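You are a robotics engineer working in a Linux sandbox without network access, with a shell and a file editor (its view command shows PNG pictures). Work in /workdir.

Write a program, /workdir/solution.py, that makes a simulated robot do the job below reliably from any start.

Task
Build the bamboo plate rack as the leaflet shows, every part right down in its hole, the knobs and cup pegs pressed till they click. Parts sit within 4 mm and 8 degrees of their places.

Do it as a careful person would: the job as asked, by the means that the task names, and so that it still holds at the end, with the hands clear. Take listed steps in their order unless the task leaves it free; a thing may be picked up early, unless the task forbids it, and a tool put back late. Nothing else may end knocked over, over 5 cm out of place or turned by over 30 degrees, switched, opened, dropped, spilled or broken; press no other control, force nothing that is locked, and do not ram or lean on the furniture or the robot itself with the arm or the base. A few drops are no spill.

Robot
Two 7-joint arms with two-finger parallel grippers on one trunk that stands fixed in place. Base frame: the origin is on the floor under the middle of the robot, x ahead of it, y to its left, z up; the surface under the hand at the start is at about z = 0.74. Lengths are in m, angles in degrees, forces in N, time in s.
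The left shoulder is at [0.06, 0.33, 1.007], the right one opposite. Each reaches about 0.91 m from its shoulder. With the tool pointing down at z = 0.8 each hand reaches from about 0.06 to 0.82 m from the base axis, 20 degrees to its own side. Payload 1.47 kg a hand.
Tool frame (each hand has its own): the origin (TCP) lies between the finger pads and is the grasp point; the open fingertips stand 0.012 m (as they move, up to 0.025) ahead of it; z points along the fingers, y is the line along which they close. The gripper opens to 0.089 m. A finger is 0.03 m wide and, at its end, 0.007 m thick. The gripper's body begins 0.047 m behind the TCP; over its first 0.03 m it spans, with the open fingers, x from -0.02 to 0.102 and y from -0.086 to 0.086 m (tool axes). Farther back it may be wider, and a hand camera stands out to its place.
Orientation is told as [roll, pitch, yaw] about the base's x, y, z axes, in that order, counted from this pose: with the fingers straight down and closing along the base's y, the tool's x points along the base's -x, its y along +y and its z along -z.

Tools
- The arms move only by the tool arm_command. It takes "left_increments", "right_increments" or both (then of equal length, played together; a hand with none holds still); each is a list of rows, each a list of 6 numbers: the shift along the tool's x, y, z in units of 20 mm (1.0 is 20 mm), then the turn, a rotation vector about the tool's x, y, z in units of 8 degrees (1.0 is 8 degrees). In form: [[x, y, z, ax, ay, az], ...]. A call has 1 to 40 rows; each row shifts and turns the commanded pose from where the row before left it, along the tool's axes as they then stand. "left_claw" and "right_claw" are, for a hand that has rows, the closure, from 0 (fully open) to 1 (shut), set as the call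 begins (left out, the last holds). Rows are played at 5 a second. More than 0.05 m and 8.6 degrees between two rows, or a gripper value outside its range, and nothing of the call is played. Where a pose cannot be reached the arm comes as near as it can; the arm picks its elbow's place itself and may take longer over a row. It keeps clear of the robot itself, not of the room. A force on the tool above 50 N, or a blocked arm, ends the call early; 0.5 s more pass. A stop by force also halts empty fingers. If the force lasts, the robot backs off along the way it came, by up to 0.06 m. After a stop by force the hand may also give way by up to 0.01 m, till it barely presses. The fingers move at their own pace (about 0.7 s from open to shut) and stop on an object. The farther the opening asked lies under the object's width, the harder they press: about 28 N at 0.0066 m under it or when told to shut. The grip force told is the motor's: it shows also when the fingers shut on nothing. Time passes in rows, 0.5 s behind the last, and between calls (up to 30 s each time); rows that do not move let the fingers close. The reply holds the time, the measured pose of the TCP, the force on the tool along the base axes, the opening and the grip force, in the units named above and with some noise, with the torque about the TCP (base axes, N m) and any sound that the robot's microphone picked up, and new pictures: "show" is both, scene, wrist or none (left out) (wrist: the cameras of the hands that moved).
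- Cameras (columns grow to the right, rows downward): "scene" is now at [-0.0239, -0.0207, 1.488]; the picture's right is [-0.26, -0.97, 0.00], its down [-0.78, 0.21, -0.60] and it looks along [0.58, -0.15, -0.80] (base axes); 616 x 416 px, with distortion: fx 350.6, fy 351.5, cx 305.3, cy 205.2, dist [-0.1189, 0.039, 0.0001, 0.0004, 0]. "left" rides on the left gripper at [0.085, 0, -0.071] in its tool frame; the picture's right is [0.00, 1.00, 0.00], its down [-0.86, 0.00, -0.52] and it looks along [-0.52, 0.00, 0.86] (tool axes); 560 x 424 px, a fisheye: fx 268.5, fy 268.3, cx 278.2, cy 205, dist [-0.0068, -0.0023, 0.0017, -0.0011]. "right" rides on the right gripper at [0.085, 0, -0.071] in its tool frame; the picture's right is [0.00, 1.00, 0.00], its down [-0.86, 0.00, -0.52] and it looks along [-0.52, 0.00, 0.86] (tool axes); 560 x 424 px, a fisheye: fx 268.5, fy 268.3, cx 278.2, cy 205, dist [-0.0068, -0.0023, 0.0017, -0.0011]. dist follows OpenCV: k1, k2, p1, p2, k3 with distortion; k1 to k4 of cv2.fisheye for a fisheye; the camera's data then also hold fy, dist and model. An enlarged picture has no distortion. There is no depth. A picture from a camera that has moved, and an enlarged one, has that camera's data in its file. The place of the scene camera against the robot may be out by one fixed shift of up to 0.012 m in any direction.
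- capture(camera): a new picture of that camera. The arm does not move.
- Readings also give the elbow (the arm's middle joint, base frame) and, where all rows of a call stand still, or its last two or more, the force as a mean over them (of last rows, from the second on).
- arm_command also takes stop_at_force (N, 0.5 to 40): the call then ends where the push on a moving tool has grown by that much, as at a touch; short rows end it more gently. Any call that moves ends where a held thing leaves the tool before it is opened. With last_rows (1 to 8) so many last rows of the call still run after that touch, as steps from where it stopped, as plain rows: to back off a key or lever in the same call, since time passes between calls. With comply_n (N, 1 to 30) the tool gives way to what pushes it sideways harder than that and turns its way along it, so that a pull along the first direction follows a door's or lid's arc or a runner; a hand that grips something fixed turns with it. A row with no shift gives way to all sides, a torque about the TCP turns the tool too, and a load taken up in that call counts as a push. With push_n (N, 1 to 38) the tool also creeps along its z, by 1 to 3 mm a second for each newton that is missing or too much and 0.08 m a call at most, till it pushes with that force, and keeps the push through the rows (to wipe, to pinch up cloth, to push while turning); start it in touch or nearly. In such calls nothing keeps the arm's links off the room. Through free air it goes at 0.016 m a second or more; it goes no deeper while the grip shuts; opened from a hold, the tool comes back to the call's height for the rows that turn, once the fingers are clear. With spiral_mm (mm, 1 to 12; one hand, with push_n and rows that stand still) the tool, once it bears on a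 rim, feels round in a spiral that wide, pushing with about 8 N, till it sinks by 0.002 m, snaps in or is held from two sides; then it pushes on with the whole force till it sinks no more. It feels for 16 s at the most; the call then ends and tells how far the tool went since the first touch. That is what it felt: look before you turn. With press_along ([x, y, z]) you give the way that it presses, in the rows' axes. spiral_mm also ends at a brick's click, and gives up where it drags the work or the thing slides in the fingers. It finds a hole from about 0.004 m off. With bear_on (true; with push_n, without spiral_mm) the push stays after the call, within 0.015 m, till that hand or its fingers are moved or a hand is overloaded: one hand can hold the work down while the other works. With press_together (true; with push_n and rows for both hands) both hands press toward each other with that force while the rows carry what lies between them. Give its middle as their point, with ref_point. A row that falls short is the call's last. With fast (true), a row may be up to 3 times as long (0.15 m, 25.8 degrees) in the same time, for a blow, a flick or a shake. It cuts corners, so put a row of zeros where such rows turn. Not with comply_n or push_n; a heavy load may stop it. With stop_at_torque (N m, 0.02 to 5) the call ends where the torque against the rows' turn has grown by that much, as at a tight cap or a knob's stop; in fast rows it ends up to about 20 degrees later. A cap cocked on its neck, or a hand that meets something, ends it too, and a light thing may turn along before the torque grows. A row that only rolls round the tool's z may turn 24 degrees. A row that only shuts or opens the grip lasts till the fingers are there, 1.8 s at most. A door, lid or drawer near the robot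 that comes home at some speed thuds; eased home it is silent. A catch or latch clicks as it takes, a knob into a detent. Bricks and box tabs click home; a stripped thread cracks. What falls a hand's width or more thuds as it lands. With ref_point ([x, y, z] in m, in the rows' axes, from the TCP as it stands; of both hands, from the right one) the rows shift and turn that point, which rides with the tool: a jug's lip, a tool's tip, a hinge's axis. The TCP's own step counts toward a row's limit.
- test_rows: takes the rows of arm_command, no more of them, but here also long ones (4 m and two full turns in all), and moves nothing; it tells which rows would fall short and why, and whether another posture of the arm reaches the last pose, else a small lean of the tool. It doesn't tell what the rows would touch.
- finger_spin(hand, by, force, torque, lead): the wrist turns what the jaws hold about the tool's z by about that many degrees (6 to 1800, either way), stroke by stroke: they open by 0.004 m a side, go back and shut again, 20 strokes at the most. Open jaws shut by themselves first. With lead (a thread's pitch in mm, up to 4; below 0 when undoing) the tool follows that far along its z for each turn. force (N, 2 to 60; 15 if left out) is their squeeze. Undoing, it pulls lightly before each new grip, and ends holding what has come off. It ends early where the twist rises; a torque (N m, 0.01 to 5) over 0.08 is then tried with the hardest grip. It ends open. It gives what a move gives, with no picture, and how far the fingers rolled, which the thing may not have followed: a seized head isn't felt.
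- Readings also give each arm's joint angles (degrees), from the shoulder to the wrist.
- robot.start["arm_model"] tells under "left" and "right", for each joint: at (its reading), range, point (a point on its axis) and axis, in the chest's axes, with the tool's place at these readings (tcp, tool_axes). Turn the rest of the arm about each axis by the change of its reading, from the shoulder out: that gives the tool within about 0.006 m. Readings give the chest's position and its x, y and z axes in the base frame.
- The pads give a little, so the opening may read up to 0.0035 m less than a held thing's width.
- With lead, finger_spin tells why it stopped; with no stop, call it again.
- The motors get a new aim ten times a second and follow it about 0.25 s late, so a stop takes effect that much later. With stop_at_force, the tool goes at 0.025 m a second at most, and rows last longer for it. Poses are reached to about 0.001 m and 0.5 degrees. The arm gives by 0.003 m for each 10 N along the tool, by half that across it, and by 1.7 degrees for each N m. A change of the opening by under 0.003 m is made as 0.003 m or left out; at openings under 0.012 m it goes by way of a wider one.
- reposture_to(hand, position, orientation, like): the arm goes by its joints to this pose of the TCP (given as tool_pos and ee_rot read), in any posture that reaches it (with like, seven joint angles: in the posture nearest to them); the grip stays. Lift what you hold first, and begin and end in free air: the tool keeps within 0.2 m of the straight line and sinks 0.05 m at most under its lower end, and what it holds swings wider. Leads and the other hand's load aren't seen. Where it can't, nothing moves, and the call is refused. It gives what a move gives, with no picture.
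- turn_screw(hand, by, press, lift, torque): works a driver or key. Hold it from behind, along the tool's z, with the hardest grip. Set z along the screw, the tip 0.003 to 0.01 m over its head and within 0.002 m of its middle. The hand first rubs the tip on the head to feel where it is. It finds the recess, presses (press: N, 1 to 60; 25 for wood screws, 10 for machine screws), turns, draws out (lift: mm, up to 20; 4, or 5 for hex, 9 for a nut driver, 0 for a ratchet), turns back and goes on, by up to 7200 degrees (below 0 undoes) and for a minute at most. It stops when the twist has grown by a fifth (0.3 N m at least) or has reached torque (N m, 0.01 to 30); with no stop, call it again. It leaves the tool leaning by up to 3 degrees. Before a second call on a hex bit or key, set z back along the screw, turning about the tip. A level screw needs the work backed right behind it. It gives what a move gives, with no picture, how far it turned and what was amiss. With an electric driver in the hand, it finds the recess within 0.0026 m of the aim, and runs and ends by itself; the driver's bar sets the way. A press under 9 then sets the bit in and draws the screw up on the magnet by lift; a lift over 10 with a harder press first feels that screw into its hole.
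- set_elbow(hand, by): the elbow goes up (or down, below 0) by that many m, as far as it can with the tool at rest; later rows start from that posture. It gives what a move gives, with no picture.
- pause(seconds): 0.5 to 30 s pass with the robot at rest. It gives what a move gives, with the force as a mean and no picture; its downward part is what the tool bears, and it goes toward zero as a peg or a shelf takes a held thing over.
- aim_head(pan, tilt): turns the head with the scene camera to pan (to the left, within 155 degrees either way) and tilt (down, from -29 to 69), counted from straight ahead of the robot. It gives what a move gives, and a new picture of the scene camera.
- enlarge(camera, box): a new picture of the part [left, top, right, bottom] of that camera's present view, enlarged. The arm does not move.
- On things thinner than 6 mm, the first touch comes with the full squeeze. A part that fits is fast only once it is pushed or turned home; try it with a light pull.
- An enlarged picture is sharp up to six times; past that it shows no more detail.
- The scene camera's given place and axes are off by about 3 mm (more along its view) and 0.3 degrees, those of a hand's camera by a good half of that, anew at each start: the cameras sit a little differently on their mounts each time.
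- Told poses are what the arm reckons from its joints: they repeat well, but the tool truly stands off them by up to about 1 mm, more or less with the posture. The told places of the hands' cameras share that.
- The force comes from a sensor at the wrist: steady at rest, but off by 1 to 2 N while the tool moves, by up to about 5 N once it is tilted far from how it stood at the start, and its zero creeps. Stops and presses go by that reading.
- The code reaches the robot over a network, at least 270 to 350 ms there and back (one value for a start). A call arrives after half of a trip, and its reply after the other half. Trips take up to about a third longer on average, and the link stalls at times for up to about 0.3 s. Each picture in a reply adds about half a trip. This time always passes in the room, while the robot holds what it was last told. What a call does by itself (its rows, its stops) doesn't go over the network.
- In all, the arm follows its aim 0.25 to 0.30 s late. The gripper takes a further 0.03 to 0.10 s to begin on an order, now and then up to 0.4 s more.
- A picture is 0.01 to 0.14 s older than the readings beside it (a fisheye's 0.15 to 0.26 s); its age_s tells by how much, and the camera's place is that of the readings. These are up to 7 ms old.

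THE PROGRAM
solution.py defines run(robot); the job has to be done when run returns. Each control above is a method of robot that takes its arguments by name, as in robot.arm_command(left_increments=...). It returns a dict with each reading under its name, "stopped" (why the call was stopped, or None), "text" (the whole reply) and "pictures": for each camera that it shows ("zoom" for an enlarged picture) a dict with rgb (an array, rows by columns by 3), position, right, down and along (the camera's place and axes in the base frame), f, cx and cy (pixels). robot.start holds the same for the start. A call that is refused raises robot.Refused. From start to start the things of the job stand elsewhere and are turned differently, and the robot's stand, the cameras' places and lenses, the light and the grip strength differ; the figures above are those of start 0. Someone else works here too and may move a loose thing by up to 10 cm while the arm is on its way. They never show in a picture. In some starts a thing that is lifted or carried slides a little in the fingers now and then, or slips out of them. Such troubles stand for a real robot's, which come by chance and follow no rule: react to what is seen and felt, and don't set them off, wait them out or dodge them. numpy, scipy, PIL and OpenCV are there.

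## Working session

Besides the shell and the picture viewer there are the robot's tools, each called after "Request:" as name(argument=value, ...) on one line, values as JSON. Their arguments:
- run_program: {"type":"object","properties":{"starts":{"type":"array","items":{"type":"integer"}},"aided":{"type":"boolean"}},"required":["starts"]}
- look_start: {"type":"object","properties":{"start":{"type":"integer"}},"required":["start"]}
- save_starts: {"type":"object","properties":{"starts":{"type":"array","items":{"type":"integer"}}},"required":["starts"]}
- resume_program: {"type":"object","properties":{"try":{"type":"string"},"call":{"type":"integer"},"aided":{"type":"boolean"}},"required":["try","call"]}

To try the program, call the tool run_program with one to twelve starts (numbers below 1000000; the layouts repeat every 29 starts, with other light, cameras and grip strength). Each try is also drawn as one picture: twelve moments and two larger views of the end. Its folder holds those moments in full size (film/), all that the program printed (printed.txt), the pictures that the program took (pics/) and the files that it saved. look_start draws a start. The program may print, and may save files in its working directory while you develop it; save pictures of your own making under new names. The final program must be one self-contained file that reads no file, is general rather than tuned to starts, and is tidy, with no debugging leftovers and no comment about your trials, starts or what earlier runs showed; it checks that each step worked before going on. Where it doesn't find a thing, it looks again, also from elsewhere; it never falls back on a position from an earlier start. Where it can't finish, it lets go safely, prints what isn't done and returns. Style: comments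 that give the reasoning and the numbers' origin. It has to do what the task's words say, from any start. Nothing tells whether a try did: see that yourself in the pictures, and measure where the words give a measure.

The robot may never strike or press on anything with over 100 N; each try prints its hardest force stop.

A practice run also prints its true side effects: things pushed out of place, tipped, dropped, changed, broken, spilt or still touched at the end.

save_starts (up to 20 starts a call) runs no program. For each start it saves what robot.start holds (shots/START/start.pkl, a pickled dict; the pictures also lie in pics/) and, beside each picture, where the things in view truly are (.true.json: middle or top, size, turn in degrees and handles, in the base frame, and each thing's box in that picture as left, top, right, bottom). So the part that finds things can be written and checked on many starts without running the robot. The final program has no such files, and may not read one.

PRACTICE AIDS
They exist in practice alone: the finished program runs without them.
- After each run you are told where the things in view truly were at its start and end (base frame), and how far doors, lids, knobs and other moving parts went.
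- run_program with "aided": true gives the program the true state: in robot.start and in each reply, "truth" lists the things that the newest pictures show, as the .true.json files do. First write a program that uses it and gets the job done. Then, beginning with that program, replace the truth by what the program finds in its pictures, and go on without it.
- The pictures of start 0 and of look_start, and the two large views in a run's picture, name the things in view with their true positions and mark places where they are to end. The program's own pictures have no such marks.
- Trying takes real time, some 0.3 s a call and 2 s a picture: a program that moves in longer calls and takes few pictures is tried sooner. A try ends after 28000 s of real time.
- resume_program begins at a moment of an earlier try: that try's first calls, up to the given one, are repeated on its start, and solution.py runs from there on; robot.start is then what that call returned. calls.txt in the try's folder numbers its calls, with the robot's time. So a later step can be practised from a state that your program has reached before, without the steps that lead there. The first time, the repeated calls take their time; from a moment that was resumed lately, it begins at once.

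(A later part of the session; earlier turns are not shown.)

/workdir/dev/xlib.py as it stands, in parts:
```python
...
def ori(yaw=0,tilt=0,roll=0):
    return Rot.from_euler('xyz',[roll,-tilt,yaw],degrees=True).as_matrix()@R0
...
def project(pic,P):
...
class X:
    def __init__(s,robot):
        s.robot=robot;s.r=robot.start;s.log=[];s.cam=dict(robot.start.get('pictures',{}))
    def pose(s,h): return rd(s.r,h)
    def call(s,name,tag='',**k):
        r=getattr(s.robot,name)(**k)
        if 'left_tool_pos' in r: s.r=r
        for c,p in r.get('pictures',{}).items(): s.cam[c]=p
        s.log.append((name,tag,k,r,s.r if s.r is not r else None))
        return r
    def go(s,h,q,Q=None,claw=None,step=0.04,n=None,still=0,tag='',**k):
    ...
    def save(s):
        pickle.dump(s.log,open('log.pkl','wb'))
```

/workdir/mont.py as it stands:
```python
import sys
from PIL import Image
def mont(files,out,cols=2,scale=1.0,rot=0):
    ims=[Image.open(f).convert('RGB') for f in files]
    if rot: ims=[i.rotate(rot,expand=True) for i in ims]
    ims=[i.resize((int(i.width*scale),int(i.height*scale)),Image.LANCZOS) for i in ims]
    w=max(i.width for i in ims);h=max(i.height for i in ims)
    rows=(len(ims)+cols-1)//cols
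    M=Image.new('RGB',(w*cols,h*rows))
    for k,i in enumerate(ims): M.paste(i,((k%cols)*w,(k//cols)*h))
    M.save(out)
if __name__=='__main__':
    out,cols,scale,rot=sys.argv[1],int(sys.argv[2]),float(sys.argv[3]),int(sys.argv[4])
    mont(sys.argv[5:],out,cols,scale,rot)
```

```bash
cd /workdir; ls runs/003_start0 runs/003_start0/pics | grep -v json | tr '\n' ' '; cut -c1-330 runs/003_start0/printed.txt | tail -n +2
```

```text
runs/003_start0: calls.txt film film.png log.pkl pics printed.txt solution.py  runs/003_start0/pics: 000_left.png 000_right.png 000_scene.png 001_left.png 002_zoom.png 003_zoom.png 004_zoom.png 005_left.png 006_zoom.png 008_zoom.png 009_left.png 010_zoom.png 014_left.png 015_zoom.png 017_right.png 019_zoom.png 020_zoom.png 022_right.png 023_zoom.png 024_zoom.png 027_right.png 028_right.png 030_right.png 031_right.png 032_right.png 034_right.png  t 1.6 left [0.5201, 0.0, 0.9504] err [0.1 0.  0.4] [0.0, 0.0, 0.1] F [0.0, 0.1, 0.4] w 0.0887 0.0 J [23.8, 19.7, 13.9, 94.8, -5.1, 66.2, -140.9] 
time_s: 1.6
left_tool_pos: [0.5201, 0.0, 0.9504]
left_ee_rot: [0.0, 0.0, 0.1]
left_force: [0.0, 0.1, 0.4]
left_moment: [0.0, 0.0, 0.0]
left_width: 0.0887
left_gripper_force: 0.0
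left_joint angles: [23.8, 19.7, 13.9, 94.8, -5.1, 66.2, -140.9]
left_elbow: [0.1892, 0.259, 1.2663]
right_tool_pos: [0.451, -0.388, 1.0862]
right_ee_rot: [0.0, 0.0, 0.0]
right_force: [-0.2, -0.1, 0.2]
right_moment: [0.01, -0.02, 0.0]
right_width: 0.0887
right_gripper_force: 0.2
right_joint angles: [-61.8, -23.6, 42.7, 113.4, 15.8, 84.6, 156.9]
right_elbow: [0.053, -0.2409, 1.2911]
left joints allow a turn about the tool's z of: [40.0, -330.0]
chest position: [-0.0002, -0.0, 1.007]
chest axes: [[1.0, 0.0, 0.0001], [0.0, 1.0, 0.0], [-0.0001, 0.0, 1.0]]
head pan, tilt: [-14.9, 53.4]
dict_keys(['stopped', 'text', 'time_s', 'left_tool_pos', 'left_ee_rot', 'left_force', 'left_moment', 'left_width', 'left_gripper_force', 'left_joint angles', 'left_elbow', 'right_tool_pos', 'right_ee_rot', 'right_force', 'right_moment', 'right_width', 'right_gripper_force', 'right_joint angles', 'right_elbow', "left joints allow
 t 4.7 left [0.4997, 0.0502, 0.8604] err [-0.3  0.2  0.4] [0.0, 0.0, 0.1] F [-0.3, 0.1, 0.2] w 0.0887 0.0 J [20.1, 17.3, 13.2, 113.8, -5.1, 49.4, -143.9] 
 t 7.3 left [0.4195, 0.031, 0.8384] err [-0.5  1.  -1.6] [0.1, 0.0, -0.2] F [-0.3, -0.1, 0.0] w 0.0887 0.1 J [23.5, 10.7, 16.5, 127.3, -4.5, 42.6, -137.1] 
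 t 9.4 left [0.4202, 0.0303, 0.9513] err [0.2 0.3 1.3] [0.0, 0.0, -0.2] F [-0.2, -0.2, 0.1] w 0.0887 0.0 J [22.3, 0.8, 17.5, 118.8, -0.2, 60.4, -140.3] 
 t 11.3 left [0.449, 0.1897, 0.9491] err [-1.  -0.3 -0.9] [-0.2, 0.0, 0.2] F [0.0, 0.3, -0.3] w 0.0887 0.0 J [13.3, -9.6, 6.2, 130.3, 1.4, 59.1, -161.2] 
 t 12.8 left [0.4004, 0.1897, 0.8804] err [ 0.4 -0.3  0.4] [0.3, -9.9, -0.3] F [-0.4, -0.1, -0.3] w 0.0887 0.0 J [14.7, -18.3, 9.7, 153.5, -2.1, 35.6, -154.4] 
 t 15.0 left [0.4, 0.1907, 1.0] err [0.  0.7 0. ] [0.0, -0.2, 0.1] F [-0.2, -0.1, 0.0] w 0.0887 0.0 J [16.3, -21.2, 5.2, 132.5, 2.0, 68.5, -159.4] 
 t 16.8 right [0.4794, -0.3848, 0.9] err [-0.6  0.2  0. ] [0.0, -14.6, 0.3] F [-0.5, -0.1, 0.1] w 0.0887 0.1 J [-57.0, -18.2, 49.4, 145.4, 28.1, 35.0, 150.8] 
 t 19.5 right [0.3605, -0.3844, 0.8989] err [ 0.5  0.6 -1.1] [0.1, -15.7, -0.3] F [-0.4, -0.3, 0.2] w 0.0887 0.1 J [-42.9, -47.1, 34.2, 165.9, 40.6, 46.6, 139.3] 
 t 20.9 right [0.3596, -0.3853, 0.8007] err [-0.4 -0.3  0.7] [0.0, -14.7, 0.3] F [0.1, -0.1, 0.5] w 0.0887 0.0 J [-40.9, -20.6, 41.8, 170.2, 53.1, 16.9, 130.5] 
 t 24.2 right [0.3601, -0.3845, 0.9998] err [ 0.1  0.5 -0.2] [-0.1, -0.3, -0.3] F [-0.1, 0.0, 0.6] w 0.0887 0.1 J [-52.2, -42.2, 32.7, 141.4, 21.9, 76.6, 148.3] 
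 t 26.5 right [0.3601, -0.3846, 0.9999] err [ 0.1  0.4 -0.1] [0.0, -0.2, -0.3] F [0.0, 0.5, 0.1] w 0.0621 0.1 J [-52.3, -41.9, 32.7, 141.2, 21.9, 76.7, 148.3] 
 t 28.7 right [0.3601, -0.3846, 0.9999] err [ 0.1  0.4 -0.1] [0.0, -0.1, -0.3] F [-0.1, 0.5, 0.1] w 0.044 0.0 J [-52.3, -41.9, 32.7, 141.2, 21.9, 76.7, 148.3] 
 t 31.0 right [0.3597, -0.3856, 1.0] err [-0.3 -0.6  0. ] [0.0, -0.2, -0.3] F [-0.1, 0.5, 0.3] w 0.0269 0.1 J [-52.4, -41.9, 32.6, 141.3, 21.8, 76.7, 148.2] 
 t 33.2 right [0.3599, -0.3848, 0.9998] err [-0.1  0.2 -0.2] [0.0, -0.2, -0.3] F [-0.3, 0.2, 0.2] w 0.018 0.2 J [-52.3, -41.9, 32.7, 141.2, 21.9, 76.7, 148.3] 
 t 35.5 right [0.3599, -0.3848, 0.9998] err [-0.1  0.2 -0.2] [0.0, -0.2, -0.3] F [-0.2, 0.1, 0.1] w 0.008 0.0 J [-52.3, -41.9, 32.7, 141.2, 21.9, 76.7, 148.3] 
 t 37.7 right [0.3596, -0.3857, 1.0007] err [-0.4 -0.7  0.7] [0.0, -0.1, -0.3] F [-0.2, 0.1, 0.4] w 0.0 22.4 J [-52.4, -41.9, 32.6, 141.1, 21.7, 76.8, 148.2] 
{'stopped': None, 'text': 'right hand would fall short: row 1 (row 1: joint 7 at its end (1 is at the shoulder); short by 0.068 m and 0.0 degrees; another posture of the arm reaches the last pose)', 'right hand would fall short': 'row 1 (row 1: joint 7 at its end (1 is at the shoulder); short by 0.068 m and 0.0 degrees; another 
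{'stopped': None, 'text': 'every row is in reach', 'every row is in reach': '', 'truth': [{'name': 'plate rack frame', 'centre': [0.498, -0.094, 0.758], 'size': [0.34, 0.18, 0.036], 'yaw': -89.0, 'tilt': 0, 'foot_top_z': [0.74, 0.776]}, {'name': 'plate hoop', 'centre': [0.406, 0.193, 0.791], 'size': [0.008, 0.09, 0.093], 'yaw': 
```

```bash
cd /workdir; P=runs/003_start0/pics; python3 mont.py v/a.png 3 1.0 180 $P/002_zoom.png $P/003_zoom.png $P/004_zoom.png $P/006_zoom.png $P/008_zoom.png $P/010_zoom.png; python3 mont.py v/b.png 3 1 180 $P/015_zoom.png $P/019_zoom.png $P/020_zoom.png $P/023_zoom.png $P/024_zoom.png $P/022_right.png $P/027_right.png $P/030_right.png $P/032_right.png
```

```text
(no output)
```

View /workdir/v/a.png

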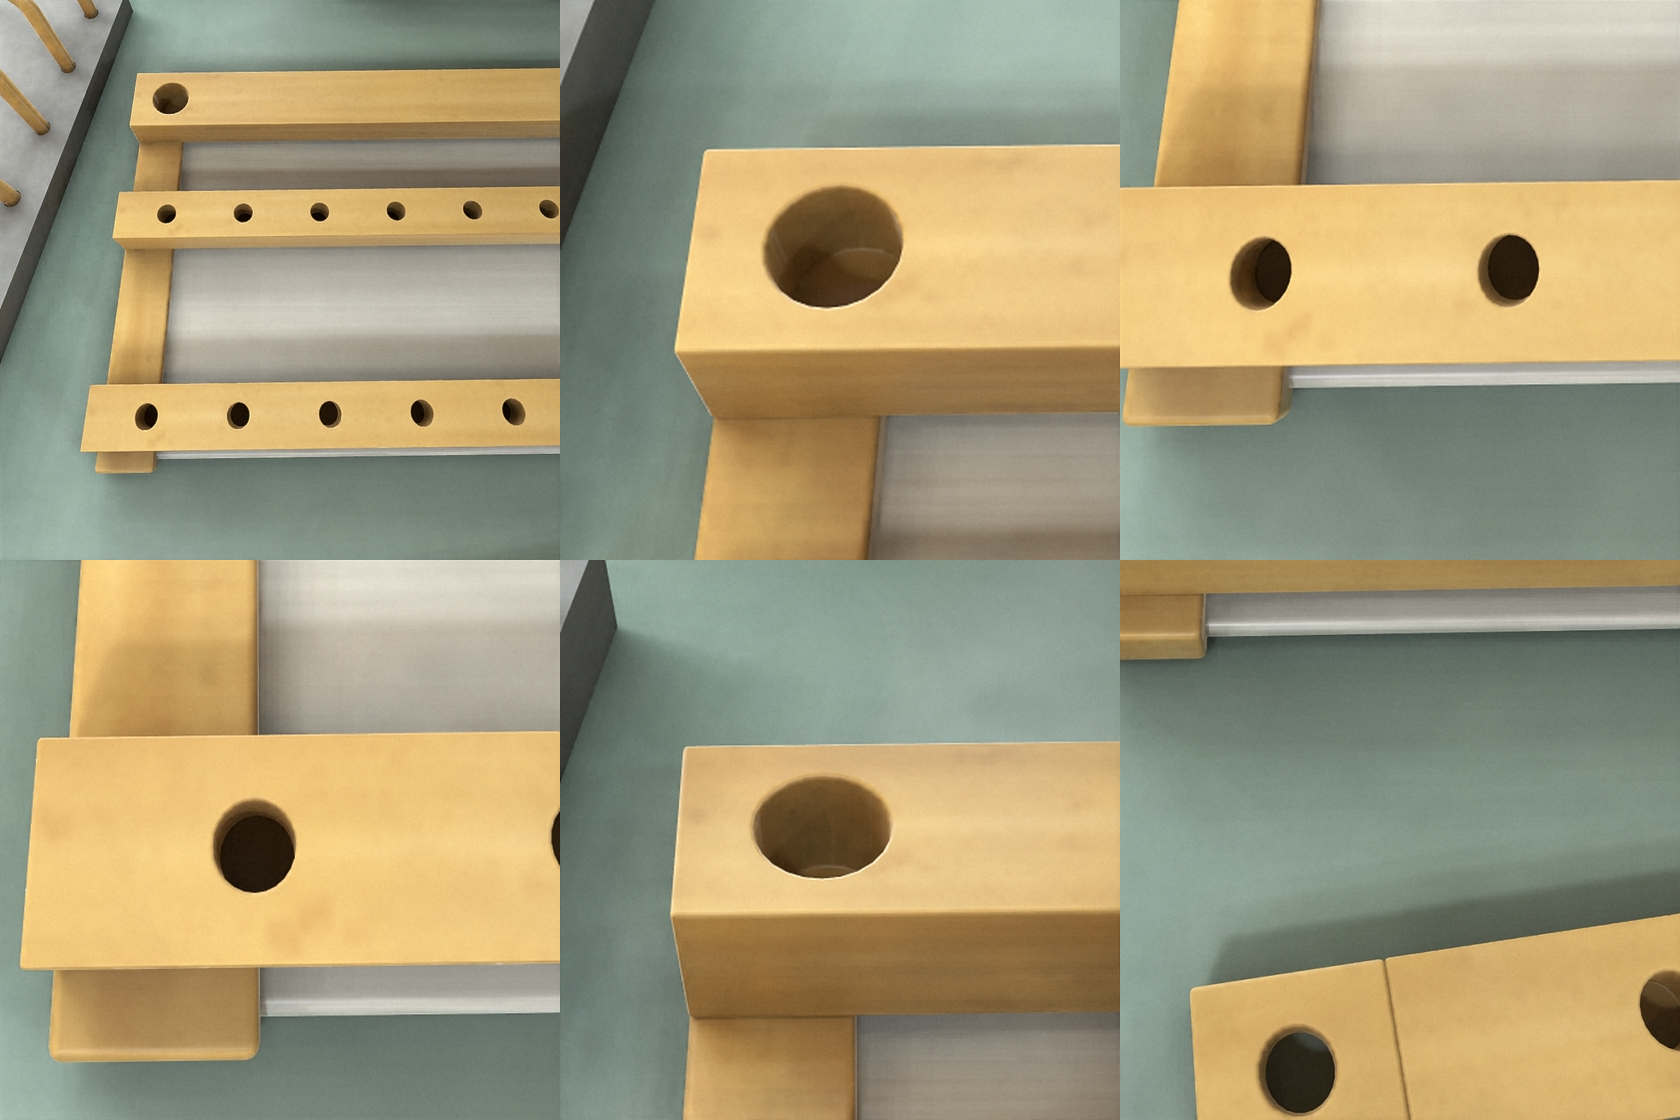

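View /workdir/v/b.png

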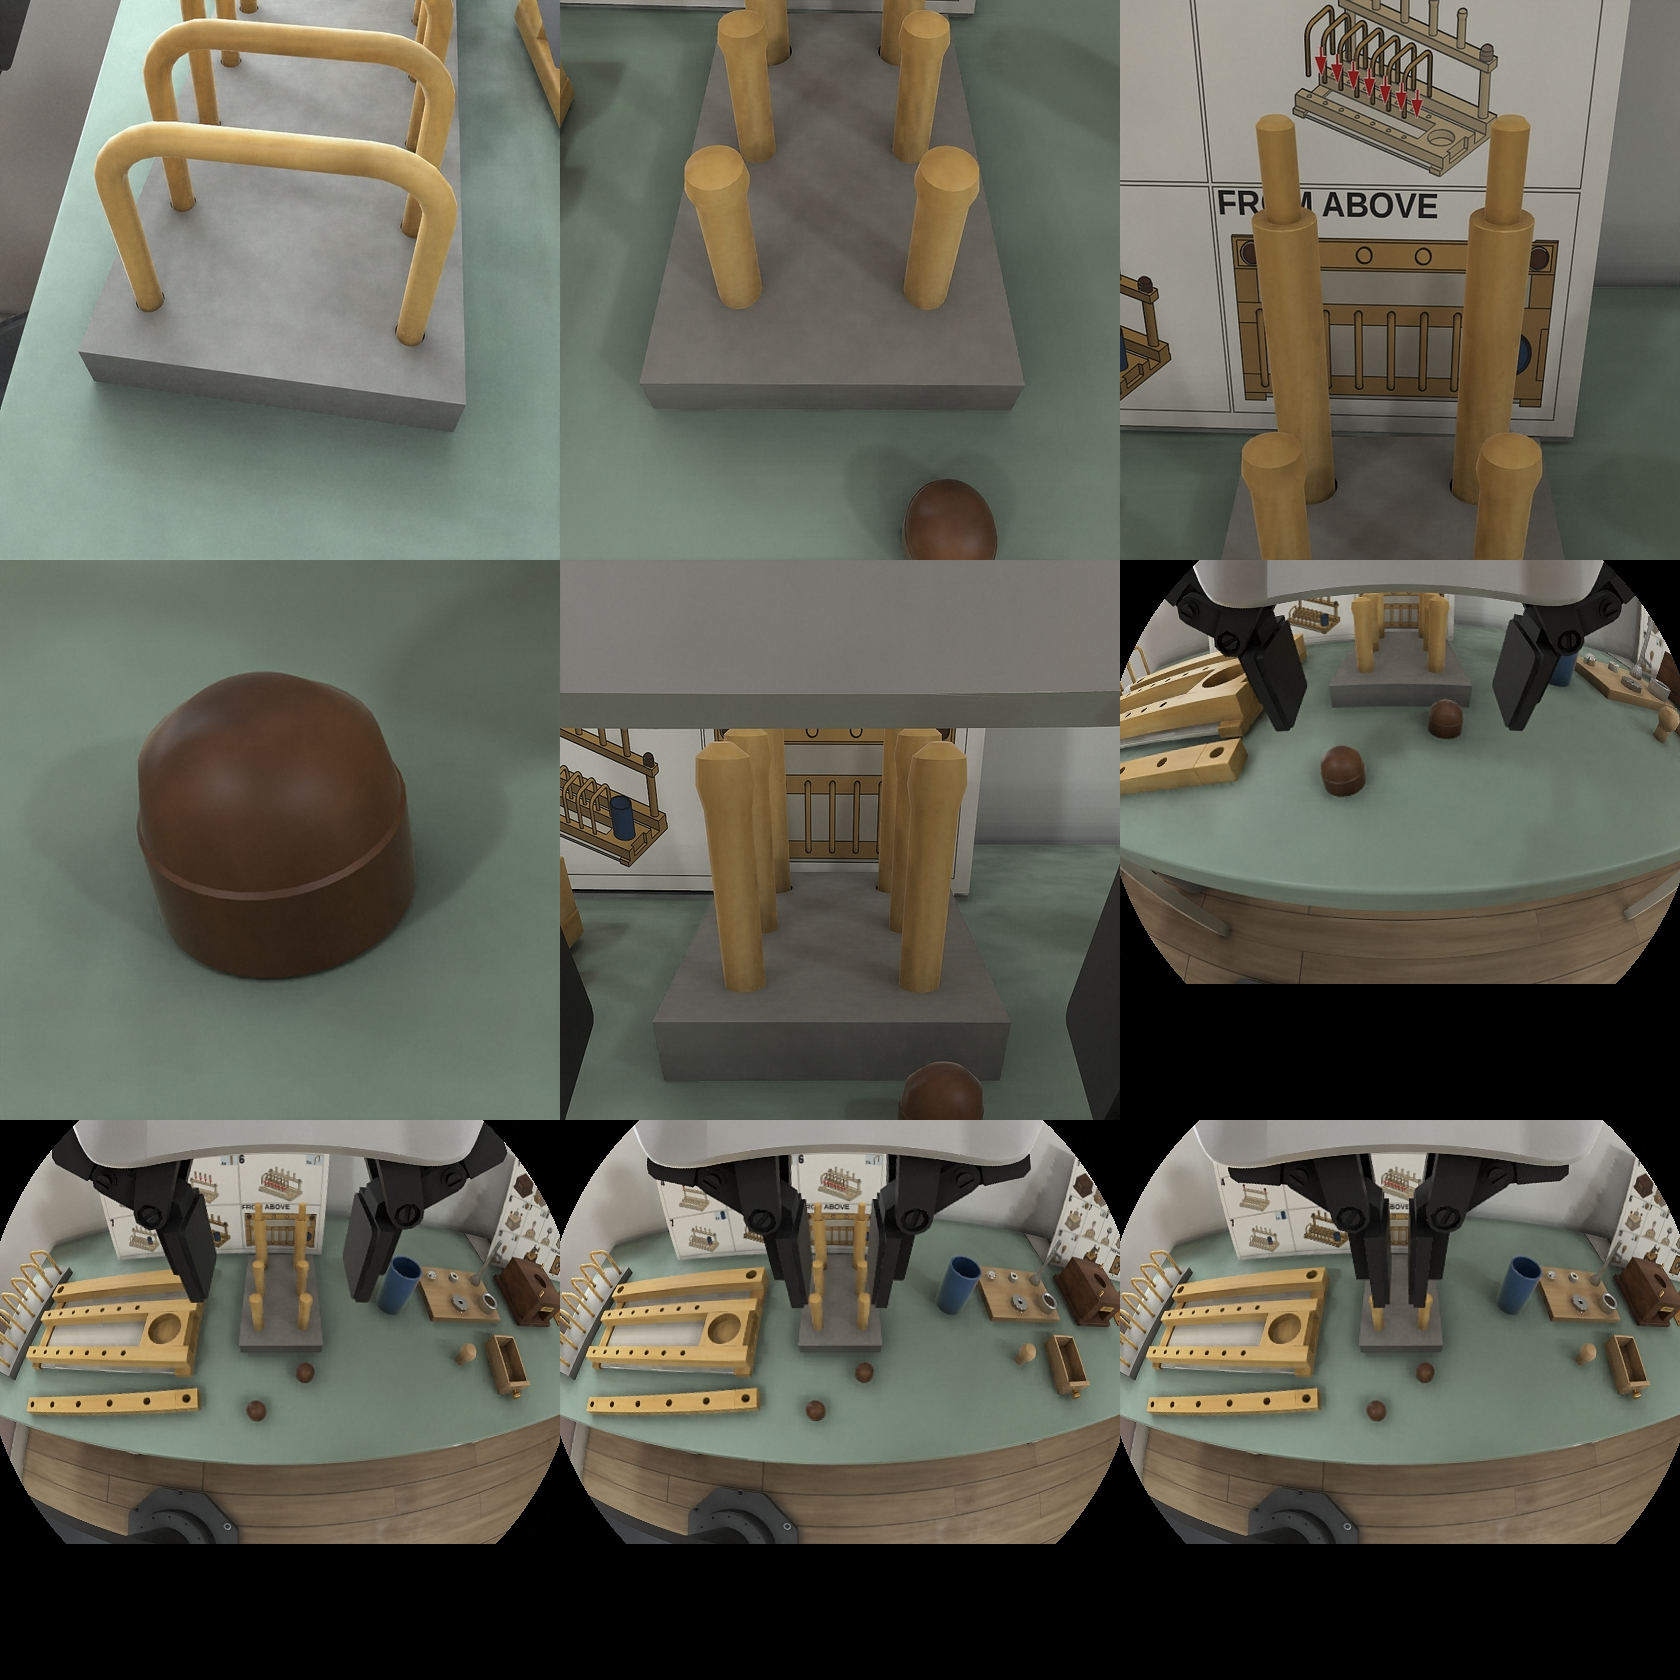

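```bash
cd /workdir; cat > dev/an.py <<'E'
import sys; sys.path.insert(0,'/workdir/dev')
from xlib import *
from scipy.optimize import least_squares
from scipy import ndimage as ndi
def load(run): 
    L=pickle.load(open(f'/workdir/runs/{run}/log.pkl','rb'))
    return L
def pics(L): return [(i,c,p) for i,l in enumerate(L) for c,p in l[3].get('pictures',{}).items()]
def ortho(pic,o,a,b,ea,eb,res):
    A=np.arange(ea[0],ea[1],res);B=np.arange(eb[0],eb[1],res)
    G=np.array(o)+A[None,:,None]*np.array(a)+B[:,None,None]*np.array(b)
    uv=project(pic,G.reshape(-1,3)).reshape(len(B),len(A),2).astype(np.float32)
    return cv2.remap(pic['rgb'],uv[...,0],uv[...,1],cv2.INTER_CUBIC),A,B
def grid(im,A,B,step=0.01):
    im=im.copy();res=A[1]-A[0]
    for v in np.arange(np.ceil(A[0]/step),A[-1]/step)*step:
        x=int(round((v-A[0])/res));im[::4,x]=(255,0,0);cv2.putText(im,'%d'%round(v*1e3),(x+1,10),0,0.35,(255,255,255))
    for v in np.arange(np.ceil(B[0]/step),B[-1]/step)*step:
        y=int(round((v-B[0])/res));im[y,::4]=(255,0,0);cv2.putText(im,'%d'%round(v*1e3),(0,y-1),0,0.35,(255,255,255))
    return im
def savei(f,im): cv2.imwrite('/workdir/v/'+f,im[...,::-1])
def ray(pic,uv):
    uv=np.atleast_2d(uv);xy=(uv-[pic['cx'],pic['cy']])/[pic['f'],pic.get('fy',pic['f'])]
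    if pic.get('model')=='fisheye':
        td=np.hypot(*xy.T);t=td.copy();k=pic['dist']
        for _ in range(5): t=td/(1+k[0]*t**2+k[1]*t**4+k[2]*t**6+k[3]*t**8)
        X=np.c_[xy*(np.sin(t)/np.maximum(td,1e-9))[:,None],np.cos(t)]
    else: X=np.c_[xy,np.ones(len(xy))]
    return X@np.array([pic['right'],pic['down'],pic['along']])
def onz(pic,uv,z):
    d=ray(pic,uv);return pic['position']+d*((z-pic['position'][2])/d[:,2])[:,None]
E
python3 - <<'E'
import sys; sys.path.insert(0,'/workdir/dev')
from an import *
L=load('003_start0');P=pics(L)
for k,(i,c,p) in enumerate(P): print(k,i,c,p['f'],p['position'])
def holes(p,z):
    g=p['rgb'][...,0].astype(np.float32)
    bg=cv2.morphologyEx(g,cv2.MORPH_CLOSE,np.ones((151,151) if p['f']>700 else (41,41),np.uint8))
    m=(g<0.78*bg).astype(np.uint8)
    cs,_=cv2.findContours(m,cv2.RETR_LIST,cv2.CHAIN_APPROX_NONE)
    for c in cs:
        if len(c)<25: continue
        Q=onz(p,c[:,0].astype(float),z)[:,:2]
        s=least_squares(lambda x:np.hypot(*(Q-x[:2]).T)-x[2],[*Q.mean(0),0.005],loss='soft_l1',f_scale=1e-4)
        if np.std(s.fun)<0.0004: print('  ',np.round(s.x*1e3,2),round(np.std(s.fun)*1e3,2),'px mm',round(np.linalg.norm(p['position']-[*s.x[:2],z])/p['f']*1e3,2))
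for k in (1,2,3,5,6): 
    print(k); holes(P[k][2],0.776)
holes(P[8][2],0.756)
ims=[]
im,A,B=ortho(P[15][2],[0.48,-0.385,0.74],[0,-1,0],[0,0,-1],(-0.06,0.06),(-0.1,0.005),0.0002);ims.append(grid(im,A,B))
im,A,B=ortho(P[13][2],[0.60,-0.385,0.74],[0,-1,0],[0,0,-1],(-0.06,0.06),(-0.15,-0.045),0.0002);ims.append(grid(im,A,B))
im,A,B=ortho(P[16][2],[0.48,-0.385,0.74],[0,-1,0],[0,0,-1],(-0.06,0.06),(-0.1,0.005),0.0002);ims[0]=(grid(im,A,B))
a=np.radians(-9)
im,A,B=ortho(P[10][2],[0.406,0.193,0.74],[np.sin(a),-np.cos(a),0],[0,0,-1],(-0.06,0.06),(-0.1,0.005),0.0002);ims.append(grid(im,A,B))
savei('a.png',np.hstack(ims))
E
```

```text
0 0 left 268.5 [ 4.3580e-01 -2.0000e-04  1.0208e+00]
1 1 zoom 523.0 [4.3560e-01 1.0000e-04 1.0196e+00]
2 2 zoom 2019.3 [4.3550e-01 1.0000e-04 1.0197e+00]
3 3 zoom 1413.2 [4.3550e-01 1.0000e-04 1.0198e+00]
4 4 left 268.5 [0.4153 0.0501 0.9305]
5 5 zoom 1301.2 [0.4156 0.0501 0.9294]
6 6 zoom 1542.2 [0.4156 0.05   0.9294]
7 7 left 268.5 [0.335  0.031  0.9086]
8 8 zoom 911.1 [0.3354 0.0309 0.909 ]
9 11 left 268.5 [0.3049 0.1898 0.9348]
10 12 zoom 654.3 [0.305  0.1899 0.9348]
11 14 right 268.5 [ 0.3792 -0.3854  0.9479]
12 15 zoom 617.4 [ 0.3793 -0.3853  0.948 ]
13 16 zoom 798.4 [ 0.3793 -0.3853  0.948 ]
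14 18 right 268.5 [ 0.2591 -0.3862  0.8482]
15 19 zoom 1554.8 [ 0.2589 -0.3862  0.8477]
16 20 zoom 627.8 [ 0.259  -0.3862  0.8478]
17 22 right 268.5 [ 0.2745 -0.3844  1.0712]
18 23 right 268.5 [ 0.2746 -0.3844  1.0712]
19 24 right 268.5 [ 0.2744 -0.3853  1.0712]
20 25 right 268.5 [ 0.2745 -0.3843  1.0713]
21 26 right 268.5 [ 0.2745 -0.3843  1.0713]
22 27 right 268.5 [ 0.2743 -0.3854  1.072 ]
1
   [-243.47  944.47 1144.96] 0.19 px mm 2.27
   [568.39  57.61   9.27] 0.17 px mm 0.54
   [35755.2     56.36 35236.7 ] 0.09 px mm 67.53
   [ 509.   -127.05    4.35] 0.13 px mm 0.54
   [508.52 -90.95   4.29] 0.12 px mm 0.52
   [508.03 -54.92   4.26] 0.15 px mm 0.5
   [507.56 -18.88   4.3 ] 0.13 px mm 0.49
   [507.09  16.98   4.3 ] 0.14 px mm 0.49
   [506.61  52.94   4.28] 0.13 px mm 0.5
   [428.63 -91.84   4.31] 0.1 px mm 0.5
   [428.16 -55.86   4.34] 0.11 px mm 0.48
   [427.75 -19.85   4.31] 0.1 px mm 0.47
   [427.34  16.07   4.31] 0.1 px mm 0.47
   [426.97  51.96   4.32] 0.09 px mm 0.48
   [251.23  -9.62 164.93] 0.26 px mm 0.58
   [ 326.46 -101.07   88.58] 0.16 px mm 0.55
   [-147174.58    -233.96  147589.32] 0.22 px mm 282.24
   [101225.23    653.68 100813.37] 0.18 px mm 192.72
   [-3325.72   -53.32  3739.83] 0.2 px mm 7.21
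2
   [634.81  58.84  50.17] 0.05 px mm 0.16
   [568.62  57.91   9.5 ] 0.06 px mm 0.14
   [544.57  59.98   0.72] 0.29 px mm 0.14
   [744.39  26.41 199.9 ] 0.26 px mm 0.2
   [5.4437e+02 2.4480e+01 4.4000e-01] 0.17 px mm 0.13
   [5.4128e+02 6.1260e+01 4.4000e-01] 0.13 px mm 0.14
3
   [450.16  -7.2    0.53] 0.17 px mm 0.17
   [427.41  16.28   4.4 ] 0.05 px mm 0.17
   [427.    52.12   4.41] 0.04 px mm 0.18
   [157.75  -4.7  256.24] 0.2 px mm 0.26
   [3232.73 -990.6  2998.79] 0.2 px mm 2.11
   [5375.54  -60.76 4964.51] 0.13 px mm 3.5
   [427.73 -52.73 123.19] 0.33 px mm 0.18
5
   [451.47  96.22  22.89] 0.26 px mm 0.13
   [4.4411e+02 4.6400e+01 3.6000e-01] 0.12 px mm 0.12
   [-1305.3   5304.95  5520.16] 0.19 px mm 4.25
   [427.09  14.81   6.19] 0.32 px mm 0.12
   [426.95  52.67   4.39] 0.04 px mm 0.12
   [191.66  21.57 220.31] 0.05 px mm 0.21
   [-549.92 -850.34 1315.41] 0.12 px mm 1.02
   [4.0974e+02 4.2630e+01 2.4000e-01] 0.09 px mm 0.12
6
   [568.55  58.31   9.42] 0.08 px mm 0.14
   [543.54  20.2    0.61] 0.28 px mm 0.13
   [  3173.95 -23138.91  23378.65] 0.05 px mm 15.14
   [5.3757e+02 3.4370e+01 3.6000e-01] 0.14 px mm 0.13
   [5.3721e+02 5.6730e+01 4.3000e-01] 0.17 px mm 0.13
   [1661.27 1715.08 2004.34] 0.25 px mm 1.35
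   [ 1422.11 -4246.78  4411.04] 0.15 px mm 2.86
   [5.3431e+02 6.6750e+01 5.1000e-01] 0.18 px mm 0.13
   [419.51  48.98   0.71] 0.22 px mm 0.19
   [419.38  55.58   0.75] 0.31 px mm 0.19
   [420.51 -25.5    2.44] 0.34 px mm 0.2
   [396.75 -27.98   0.62] 0.22 px mm 0.19
   [337.23  33.67   5.7 ] 0.06 px mm 0.17
   [-11356.8    -932.78  11723.44] 0.09 px mm 12.88
```

View /workdir/v/a.png

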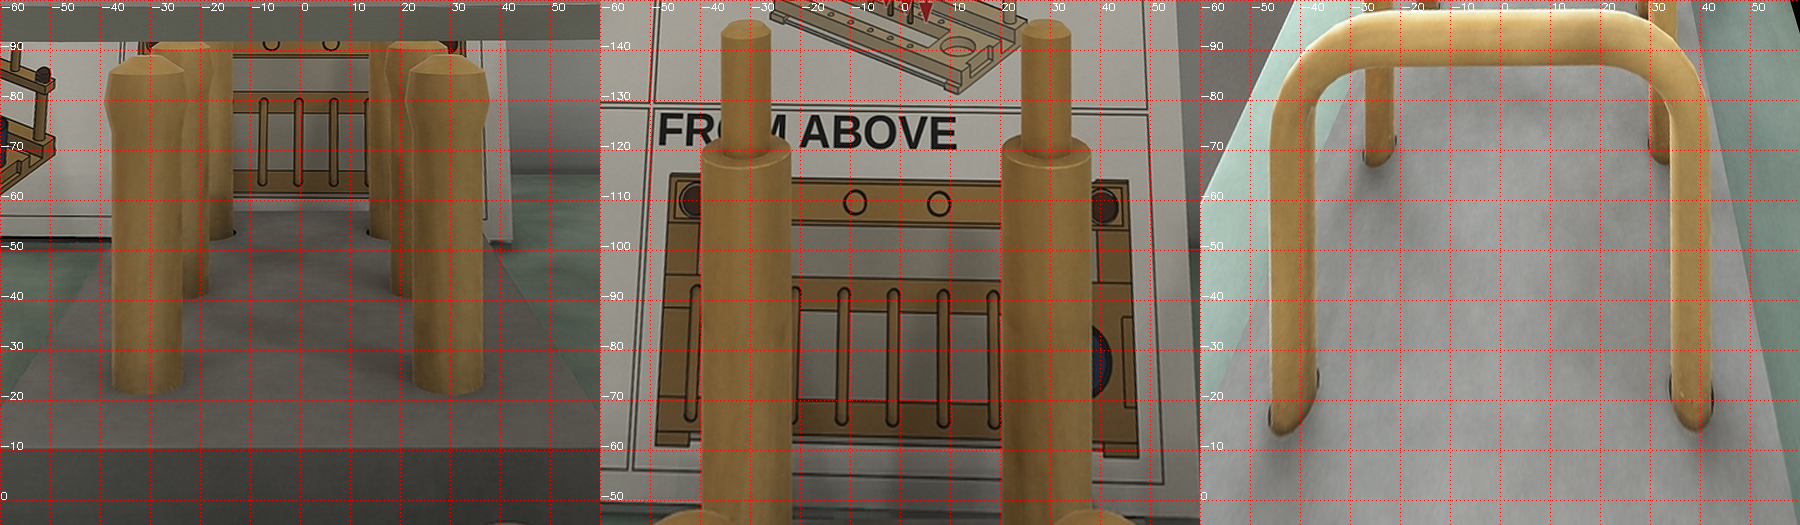

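```bash
cd /workdir; cat > dev/e2.py <<'E'
def run(robot):
    x=X(robot)
    h='left'
    def raw(rw,tag,**k):
        r=x.call('arm_command',tag,**{h+'_increments':rw},**k)
        p=np.array(r[h+'_tool_pos'])
        print(tag,r['time_s'],np.round((p-q)*1e3,1),r[h+'_ee_rot'],r[h+'_force'],r['stopped'])
    def pz(t=0.5):
        r=x.call('pause',seconds=t);p=np.array(r[h+'_tool_pos'])
        print('   pause',r['time_s'],np.round((p-q)*1e3,1),r[h+'_ee_rot'],r[h+'_force'])
    try:
        q=np.array([0.52,0.0,0.95])
        r=x.go('left',q,ori(0))
        pz();pz();pz(2)
        for i in range(3): raw([[0]*6],'zero')
        for i in range(10): raw([[-0.01,0,0,0,0,0]],'+x0.2 %d'%i)
        pz()
        for i in range(10): raw([[0.01,0,0,0,0,0]],'-x0.2 %d'%i)
        pz()
        for i in range(10): raw([[0,0.01,0,0,0,0]],'+y0.2 %d'%i)
        pz()
        for i in range(10): raw([[0,-0.01,0,0,0,0]],'-y0.2 %d'%i)
        pz()
        for i in range(2):
            raw([[0,0,0.25,0,0,0]]*4,'down20');pz()
            raw([[0,0,-0.25,0,0,0]]*4,'up20');pz()
        for i in range(8): raw([[0,0,0.05,0,0,0]],'down1')
        for i in range(2):
            raw([[0,0.25,0,0,0,0]]*4,'y20');pz()
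            raw([[0,-0.25,0,0,0,0]]*4,'-y20');pz()
        for i in range(2):
            raw([[-0.25,0,0,0,0,0]]*4,'x20');pz()
            raw([[0.25,0,0,0,0,0]]*4,'-x20');pz()
    finally: x.save()
E
cat dev/xlib.py dev/e2.py > solution.py
```

```text
(no output)
```

Request:
run_program(starts=[0])

```text
start 0: the program ran to its end; ended at 103 s after 83 calls; force stops 0; side effects: none; picture: runs/004_start0/film.png
truly, at the start (base frame, m): plate rack frame middle [0.498, -0.094, 0.758], turned -89.0 degrees; plate hoop middle [0.406, 0.193, 0.791], turned -9.0 degrees; plate hoop middle [0.446, 0.187, 0.791], turned -9.0 degrees; plate hoop middle [0.485, 0.181, 0.791], turned -9.0 degrees; plate hoop middle [0.525, 0.175, 0.791], turned -9.0 degrees; plate hoop middle [0.564, 0.169, 0.791], turned -9.0 degrees; plate hoop middle [0.604, 0.162, 0.791], turned -9.0 degrees; plate hoop middle [0.643, 0.156, 0.791], turned -9.0 degrees; cup rail middle [0.356, -0.116, 0.748], turned -82.0 degrees; rack post middle [0.6, -0.355, 0.813], turned -90.0 degrees; rack post middle [0.6, -0.415, 0.813], turned -90.0 degrees; spoon pot middle [0.54, -0.565, 0.782], turned 54.0 degrees; post knob middle [0.416, -0.416, 0.751], turned -123.0 degrees; post knob middle [0.365, -0.354, 0.751], turned -4.0 degrees; cup peg middle [0.54, -0.355, 0.787], turned -90.0 degrees; cup peg middle [0.54, -0.415, 0.787], turned -90.0 degrees
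truly, at the end (base frame, m): plate rack frame middle [0.498, -0.094, 0.758], turned -89.0 degrees; plate hoop middle [0.406, 0.193, 0.791], turned -9.0 degrees; plate hoop middle [0.446, 0.187, 0.791], turned -9.0 degrees; plate hoop middle [0.485, 0.181, 0.791], turned -9.0 degrees; plate hoop middle [0.525, 0.175, 0.791], turned -9.0 degrees; plate hoop middle [0.564, 0.169, 0.791], turned -9.0 degrees; plate hoop middle [0.604, 0.162, 0.791], turned -9.0 degrees; plate hoop middle [0.643, 0.156, 0.791], turned -9.0 degrees; cup rail middle [0.356, -0.116, 0.748], turned -82.0 degrees; rack post middle [0.6, -0.355, 0.813], turned -90.0 degrees; rack post middle [0.6, -0.415, 0.813], turned -90.0 degrees; spoon pot middle [0.54, -0.565, 0.782], turned 54.0 degrees; post knob middle [0.416, -0.416, 0.751], turned -123.0 degrees; post knob middle [0.365, -0.354, 0.751], turned -4.0 degrees; cup peg middle [0.54, -0.355, 0.787], turned -90.0 degrees; cup peg middle [0.54, -0.415, 0.787], turned -90.0 degrees
[-0.2  1.2 -0.1] [0.0, 0.0, 0.1] [-0.3, 0.4, -0.1] None
-y0.2 6 54.0 [-0.2  1.2 -0.1] [0.0, 0.0, 0.1] [-0.2, 0.4, -0.4] None
-y0.2 7 55.1 [-0.6  0.4 -0.1] [0.0, 0.0, 0.1] [-0.1, 0.1, 0.0] None
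-y0.2 8 56.1 [-0.5  0.5 -0.1] [0.0, 0.0, 0.1] [0.0, 0.3, -0.4] None
-y0.2 9 57.2 [-0.5  0.5 -0.1] [0.0, 0.0, 0.1] [-0.1, 0.1, -0.3] None
   pause 58.5 [-0.5  0.5 -0.1] [0.0, 0.0, 0.1] [0.1, 0.2, -0.4]
down20 60.2 [ -0.1   0.2 -20.6] [0.0, 0.0, 0.1] [0.0, 0.1, 0.1] None
   pause 61.5 [ -0.1   0.2 -20.3] [0.0, 0.0, 0.1] [-0.1, 0.1, 0.2]
up20 63.2 [-0.7  0.2  0. ] [0.0, 0.0, 0.1] [-0.1, 0.1, -0.1] None
   pause 64.5 [-0.7  0.3 -0.3] [0.0, 0.0, 0.1] [0.0, 0.2, -0.3]
down20 66.2 [ -0.3   0.1 -20.6] [0.0, 0.1, 0.1] [-0.3, 0.4, -0.1] None
   pause 67.5 [ -0.3   0.1 -20.3] [0.0, 0.0, 0.1] [-0.3, 0.1, 0.1]
up20 69.2 [-0.1  0.1 -0.3] [0.0, 0.0, 0.1] [-0.2, 0.2, -0.2] None
   pause 70.5 [-0.1  0.1 -0.6] [0.0, 0.0, 0.1] [-0.5, 0.2, -0.6]
down1 71.6 [-0.1  0.4 -1.6] [0.0, 0.0, 0.1] [-0.3, 0.4, -0.2] None
down1 72.7 [ 0.   0.3 -2.7] [0.0, 0.0, 0.1] [-0.1, 0.4, -0.3] None
down1 73.8 [ 0.   0.3 -2.8] [0.0, 0.0, 0.1] [-0.2, 0.3, -0.1] None
down1 74.8 [ 0.   0.3 -4.4] [0.0, 0.0, 0.1] [-0.2, 0.4, -0.1] None
down1 75.9 [ 0.   0.2 -5.4] [0.0, 0.0, 0.1] [-0.1, 0.3, -0.2] None
down1 77.0 [ 0.1  0.  -6.5] [0.0, 0.0, 0.1] [-0.3, 0.3, 0.0] None
down1 78.0 [-0.1  0.3 -7.6] [0.0, 0.0, 0.1] [-0.1, 0.4, -0.2] None
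down1 79.1 [ 0.1  0.2 -8.5] [0.0, 0.0, 0.1] [0.0, 0.5, -0.4] None
y20 80.8 [-0.2 20.4 -7.9] [0.0, 0.0, 0.1] [0.1, 0.2, -0.1] None
   pause 82.1 [-0.3 20.  -8.1] [0.0, 0.0, 0.1] [-0.2, 0.2, -0.3]
-y20 83.8 [-0.1 -0.2 -8.6] [0.0, 0.0, 0.1] [-0.1, 0.5, -0.3] None
   pause 85.1 [-0.1  0.1 -8.5] [0.0, 0.0, 0.1] [-0.1, 0.5, -0.1]
y20 86.8 [ 0.1 20.2 -8. ] [0.0, 0.0, 0.1] [-0.2, 0.4, -0.1] None
   pause 88.1 [ 0.1 20.  -8.1] [0.0, 0.0, 0.1] [-0.1, 0.4, -0.6]
-y20 89.8 [-0.6 -0.  -8.2] [0.0, 0.0, 0.1] [0.0, 0.5, -0.2] None
   pause 91.1 [-0.7  0.3 -8.2] [0.0, 0.0, 0.1] [-0.1, 0.6, 0.1]
x20 92.8 [19.9  0.5 -8.3] [0.0, 0.0, 0.1] [-0.2, 0.6, -0.1] None
   pause 94.1 [19.6  0.4 -8.3] [0.0, 0.0, 0.1] [0.2, 0.4, -0.2]
-x20 95.8 [ 0.   0.  -8.2] [0.0, 0.0, 0.1] [-0.3, 0.7, -0.2] None
   pause 97.1 [ 0.2  0.2 -8.3] [0.0, 0.0, 0.1] [-0.1, 0.6, -0.1]
x20 98.8 [19.8  0.7 -8.4] [0.0, 0.1, 0.1] [-0.1, 0.4, 0.0] None
   pause 100.1 [19.5  0.6 -8.3] [0.0, 0.0, 0.1] [-0.2, 0.5, 0.1]
-x20 101.8 [-0.3 -0.2 -7.7] [0.0, 0.0, 0.1] [0.2, 0.4, 0.0] None
   pause 103.1 [-0.1  0.  -7.8] [0.0, 0.0, 0.1] [0.0, 0.5, 0.3]
```

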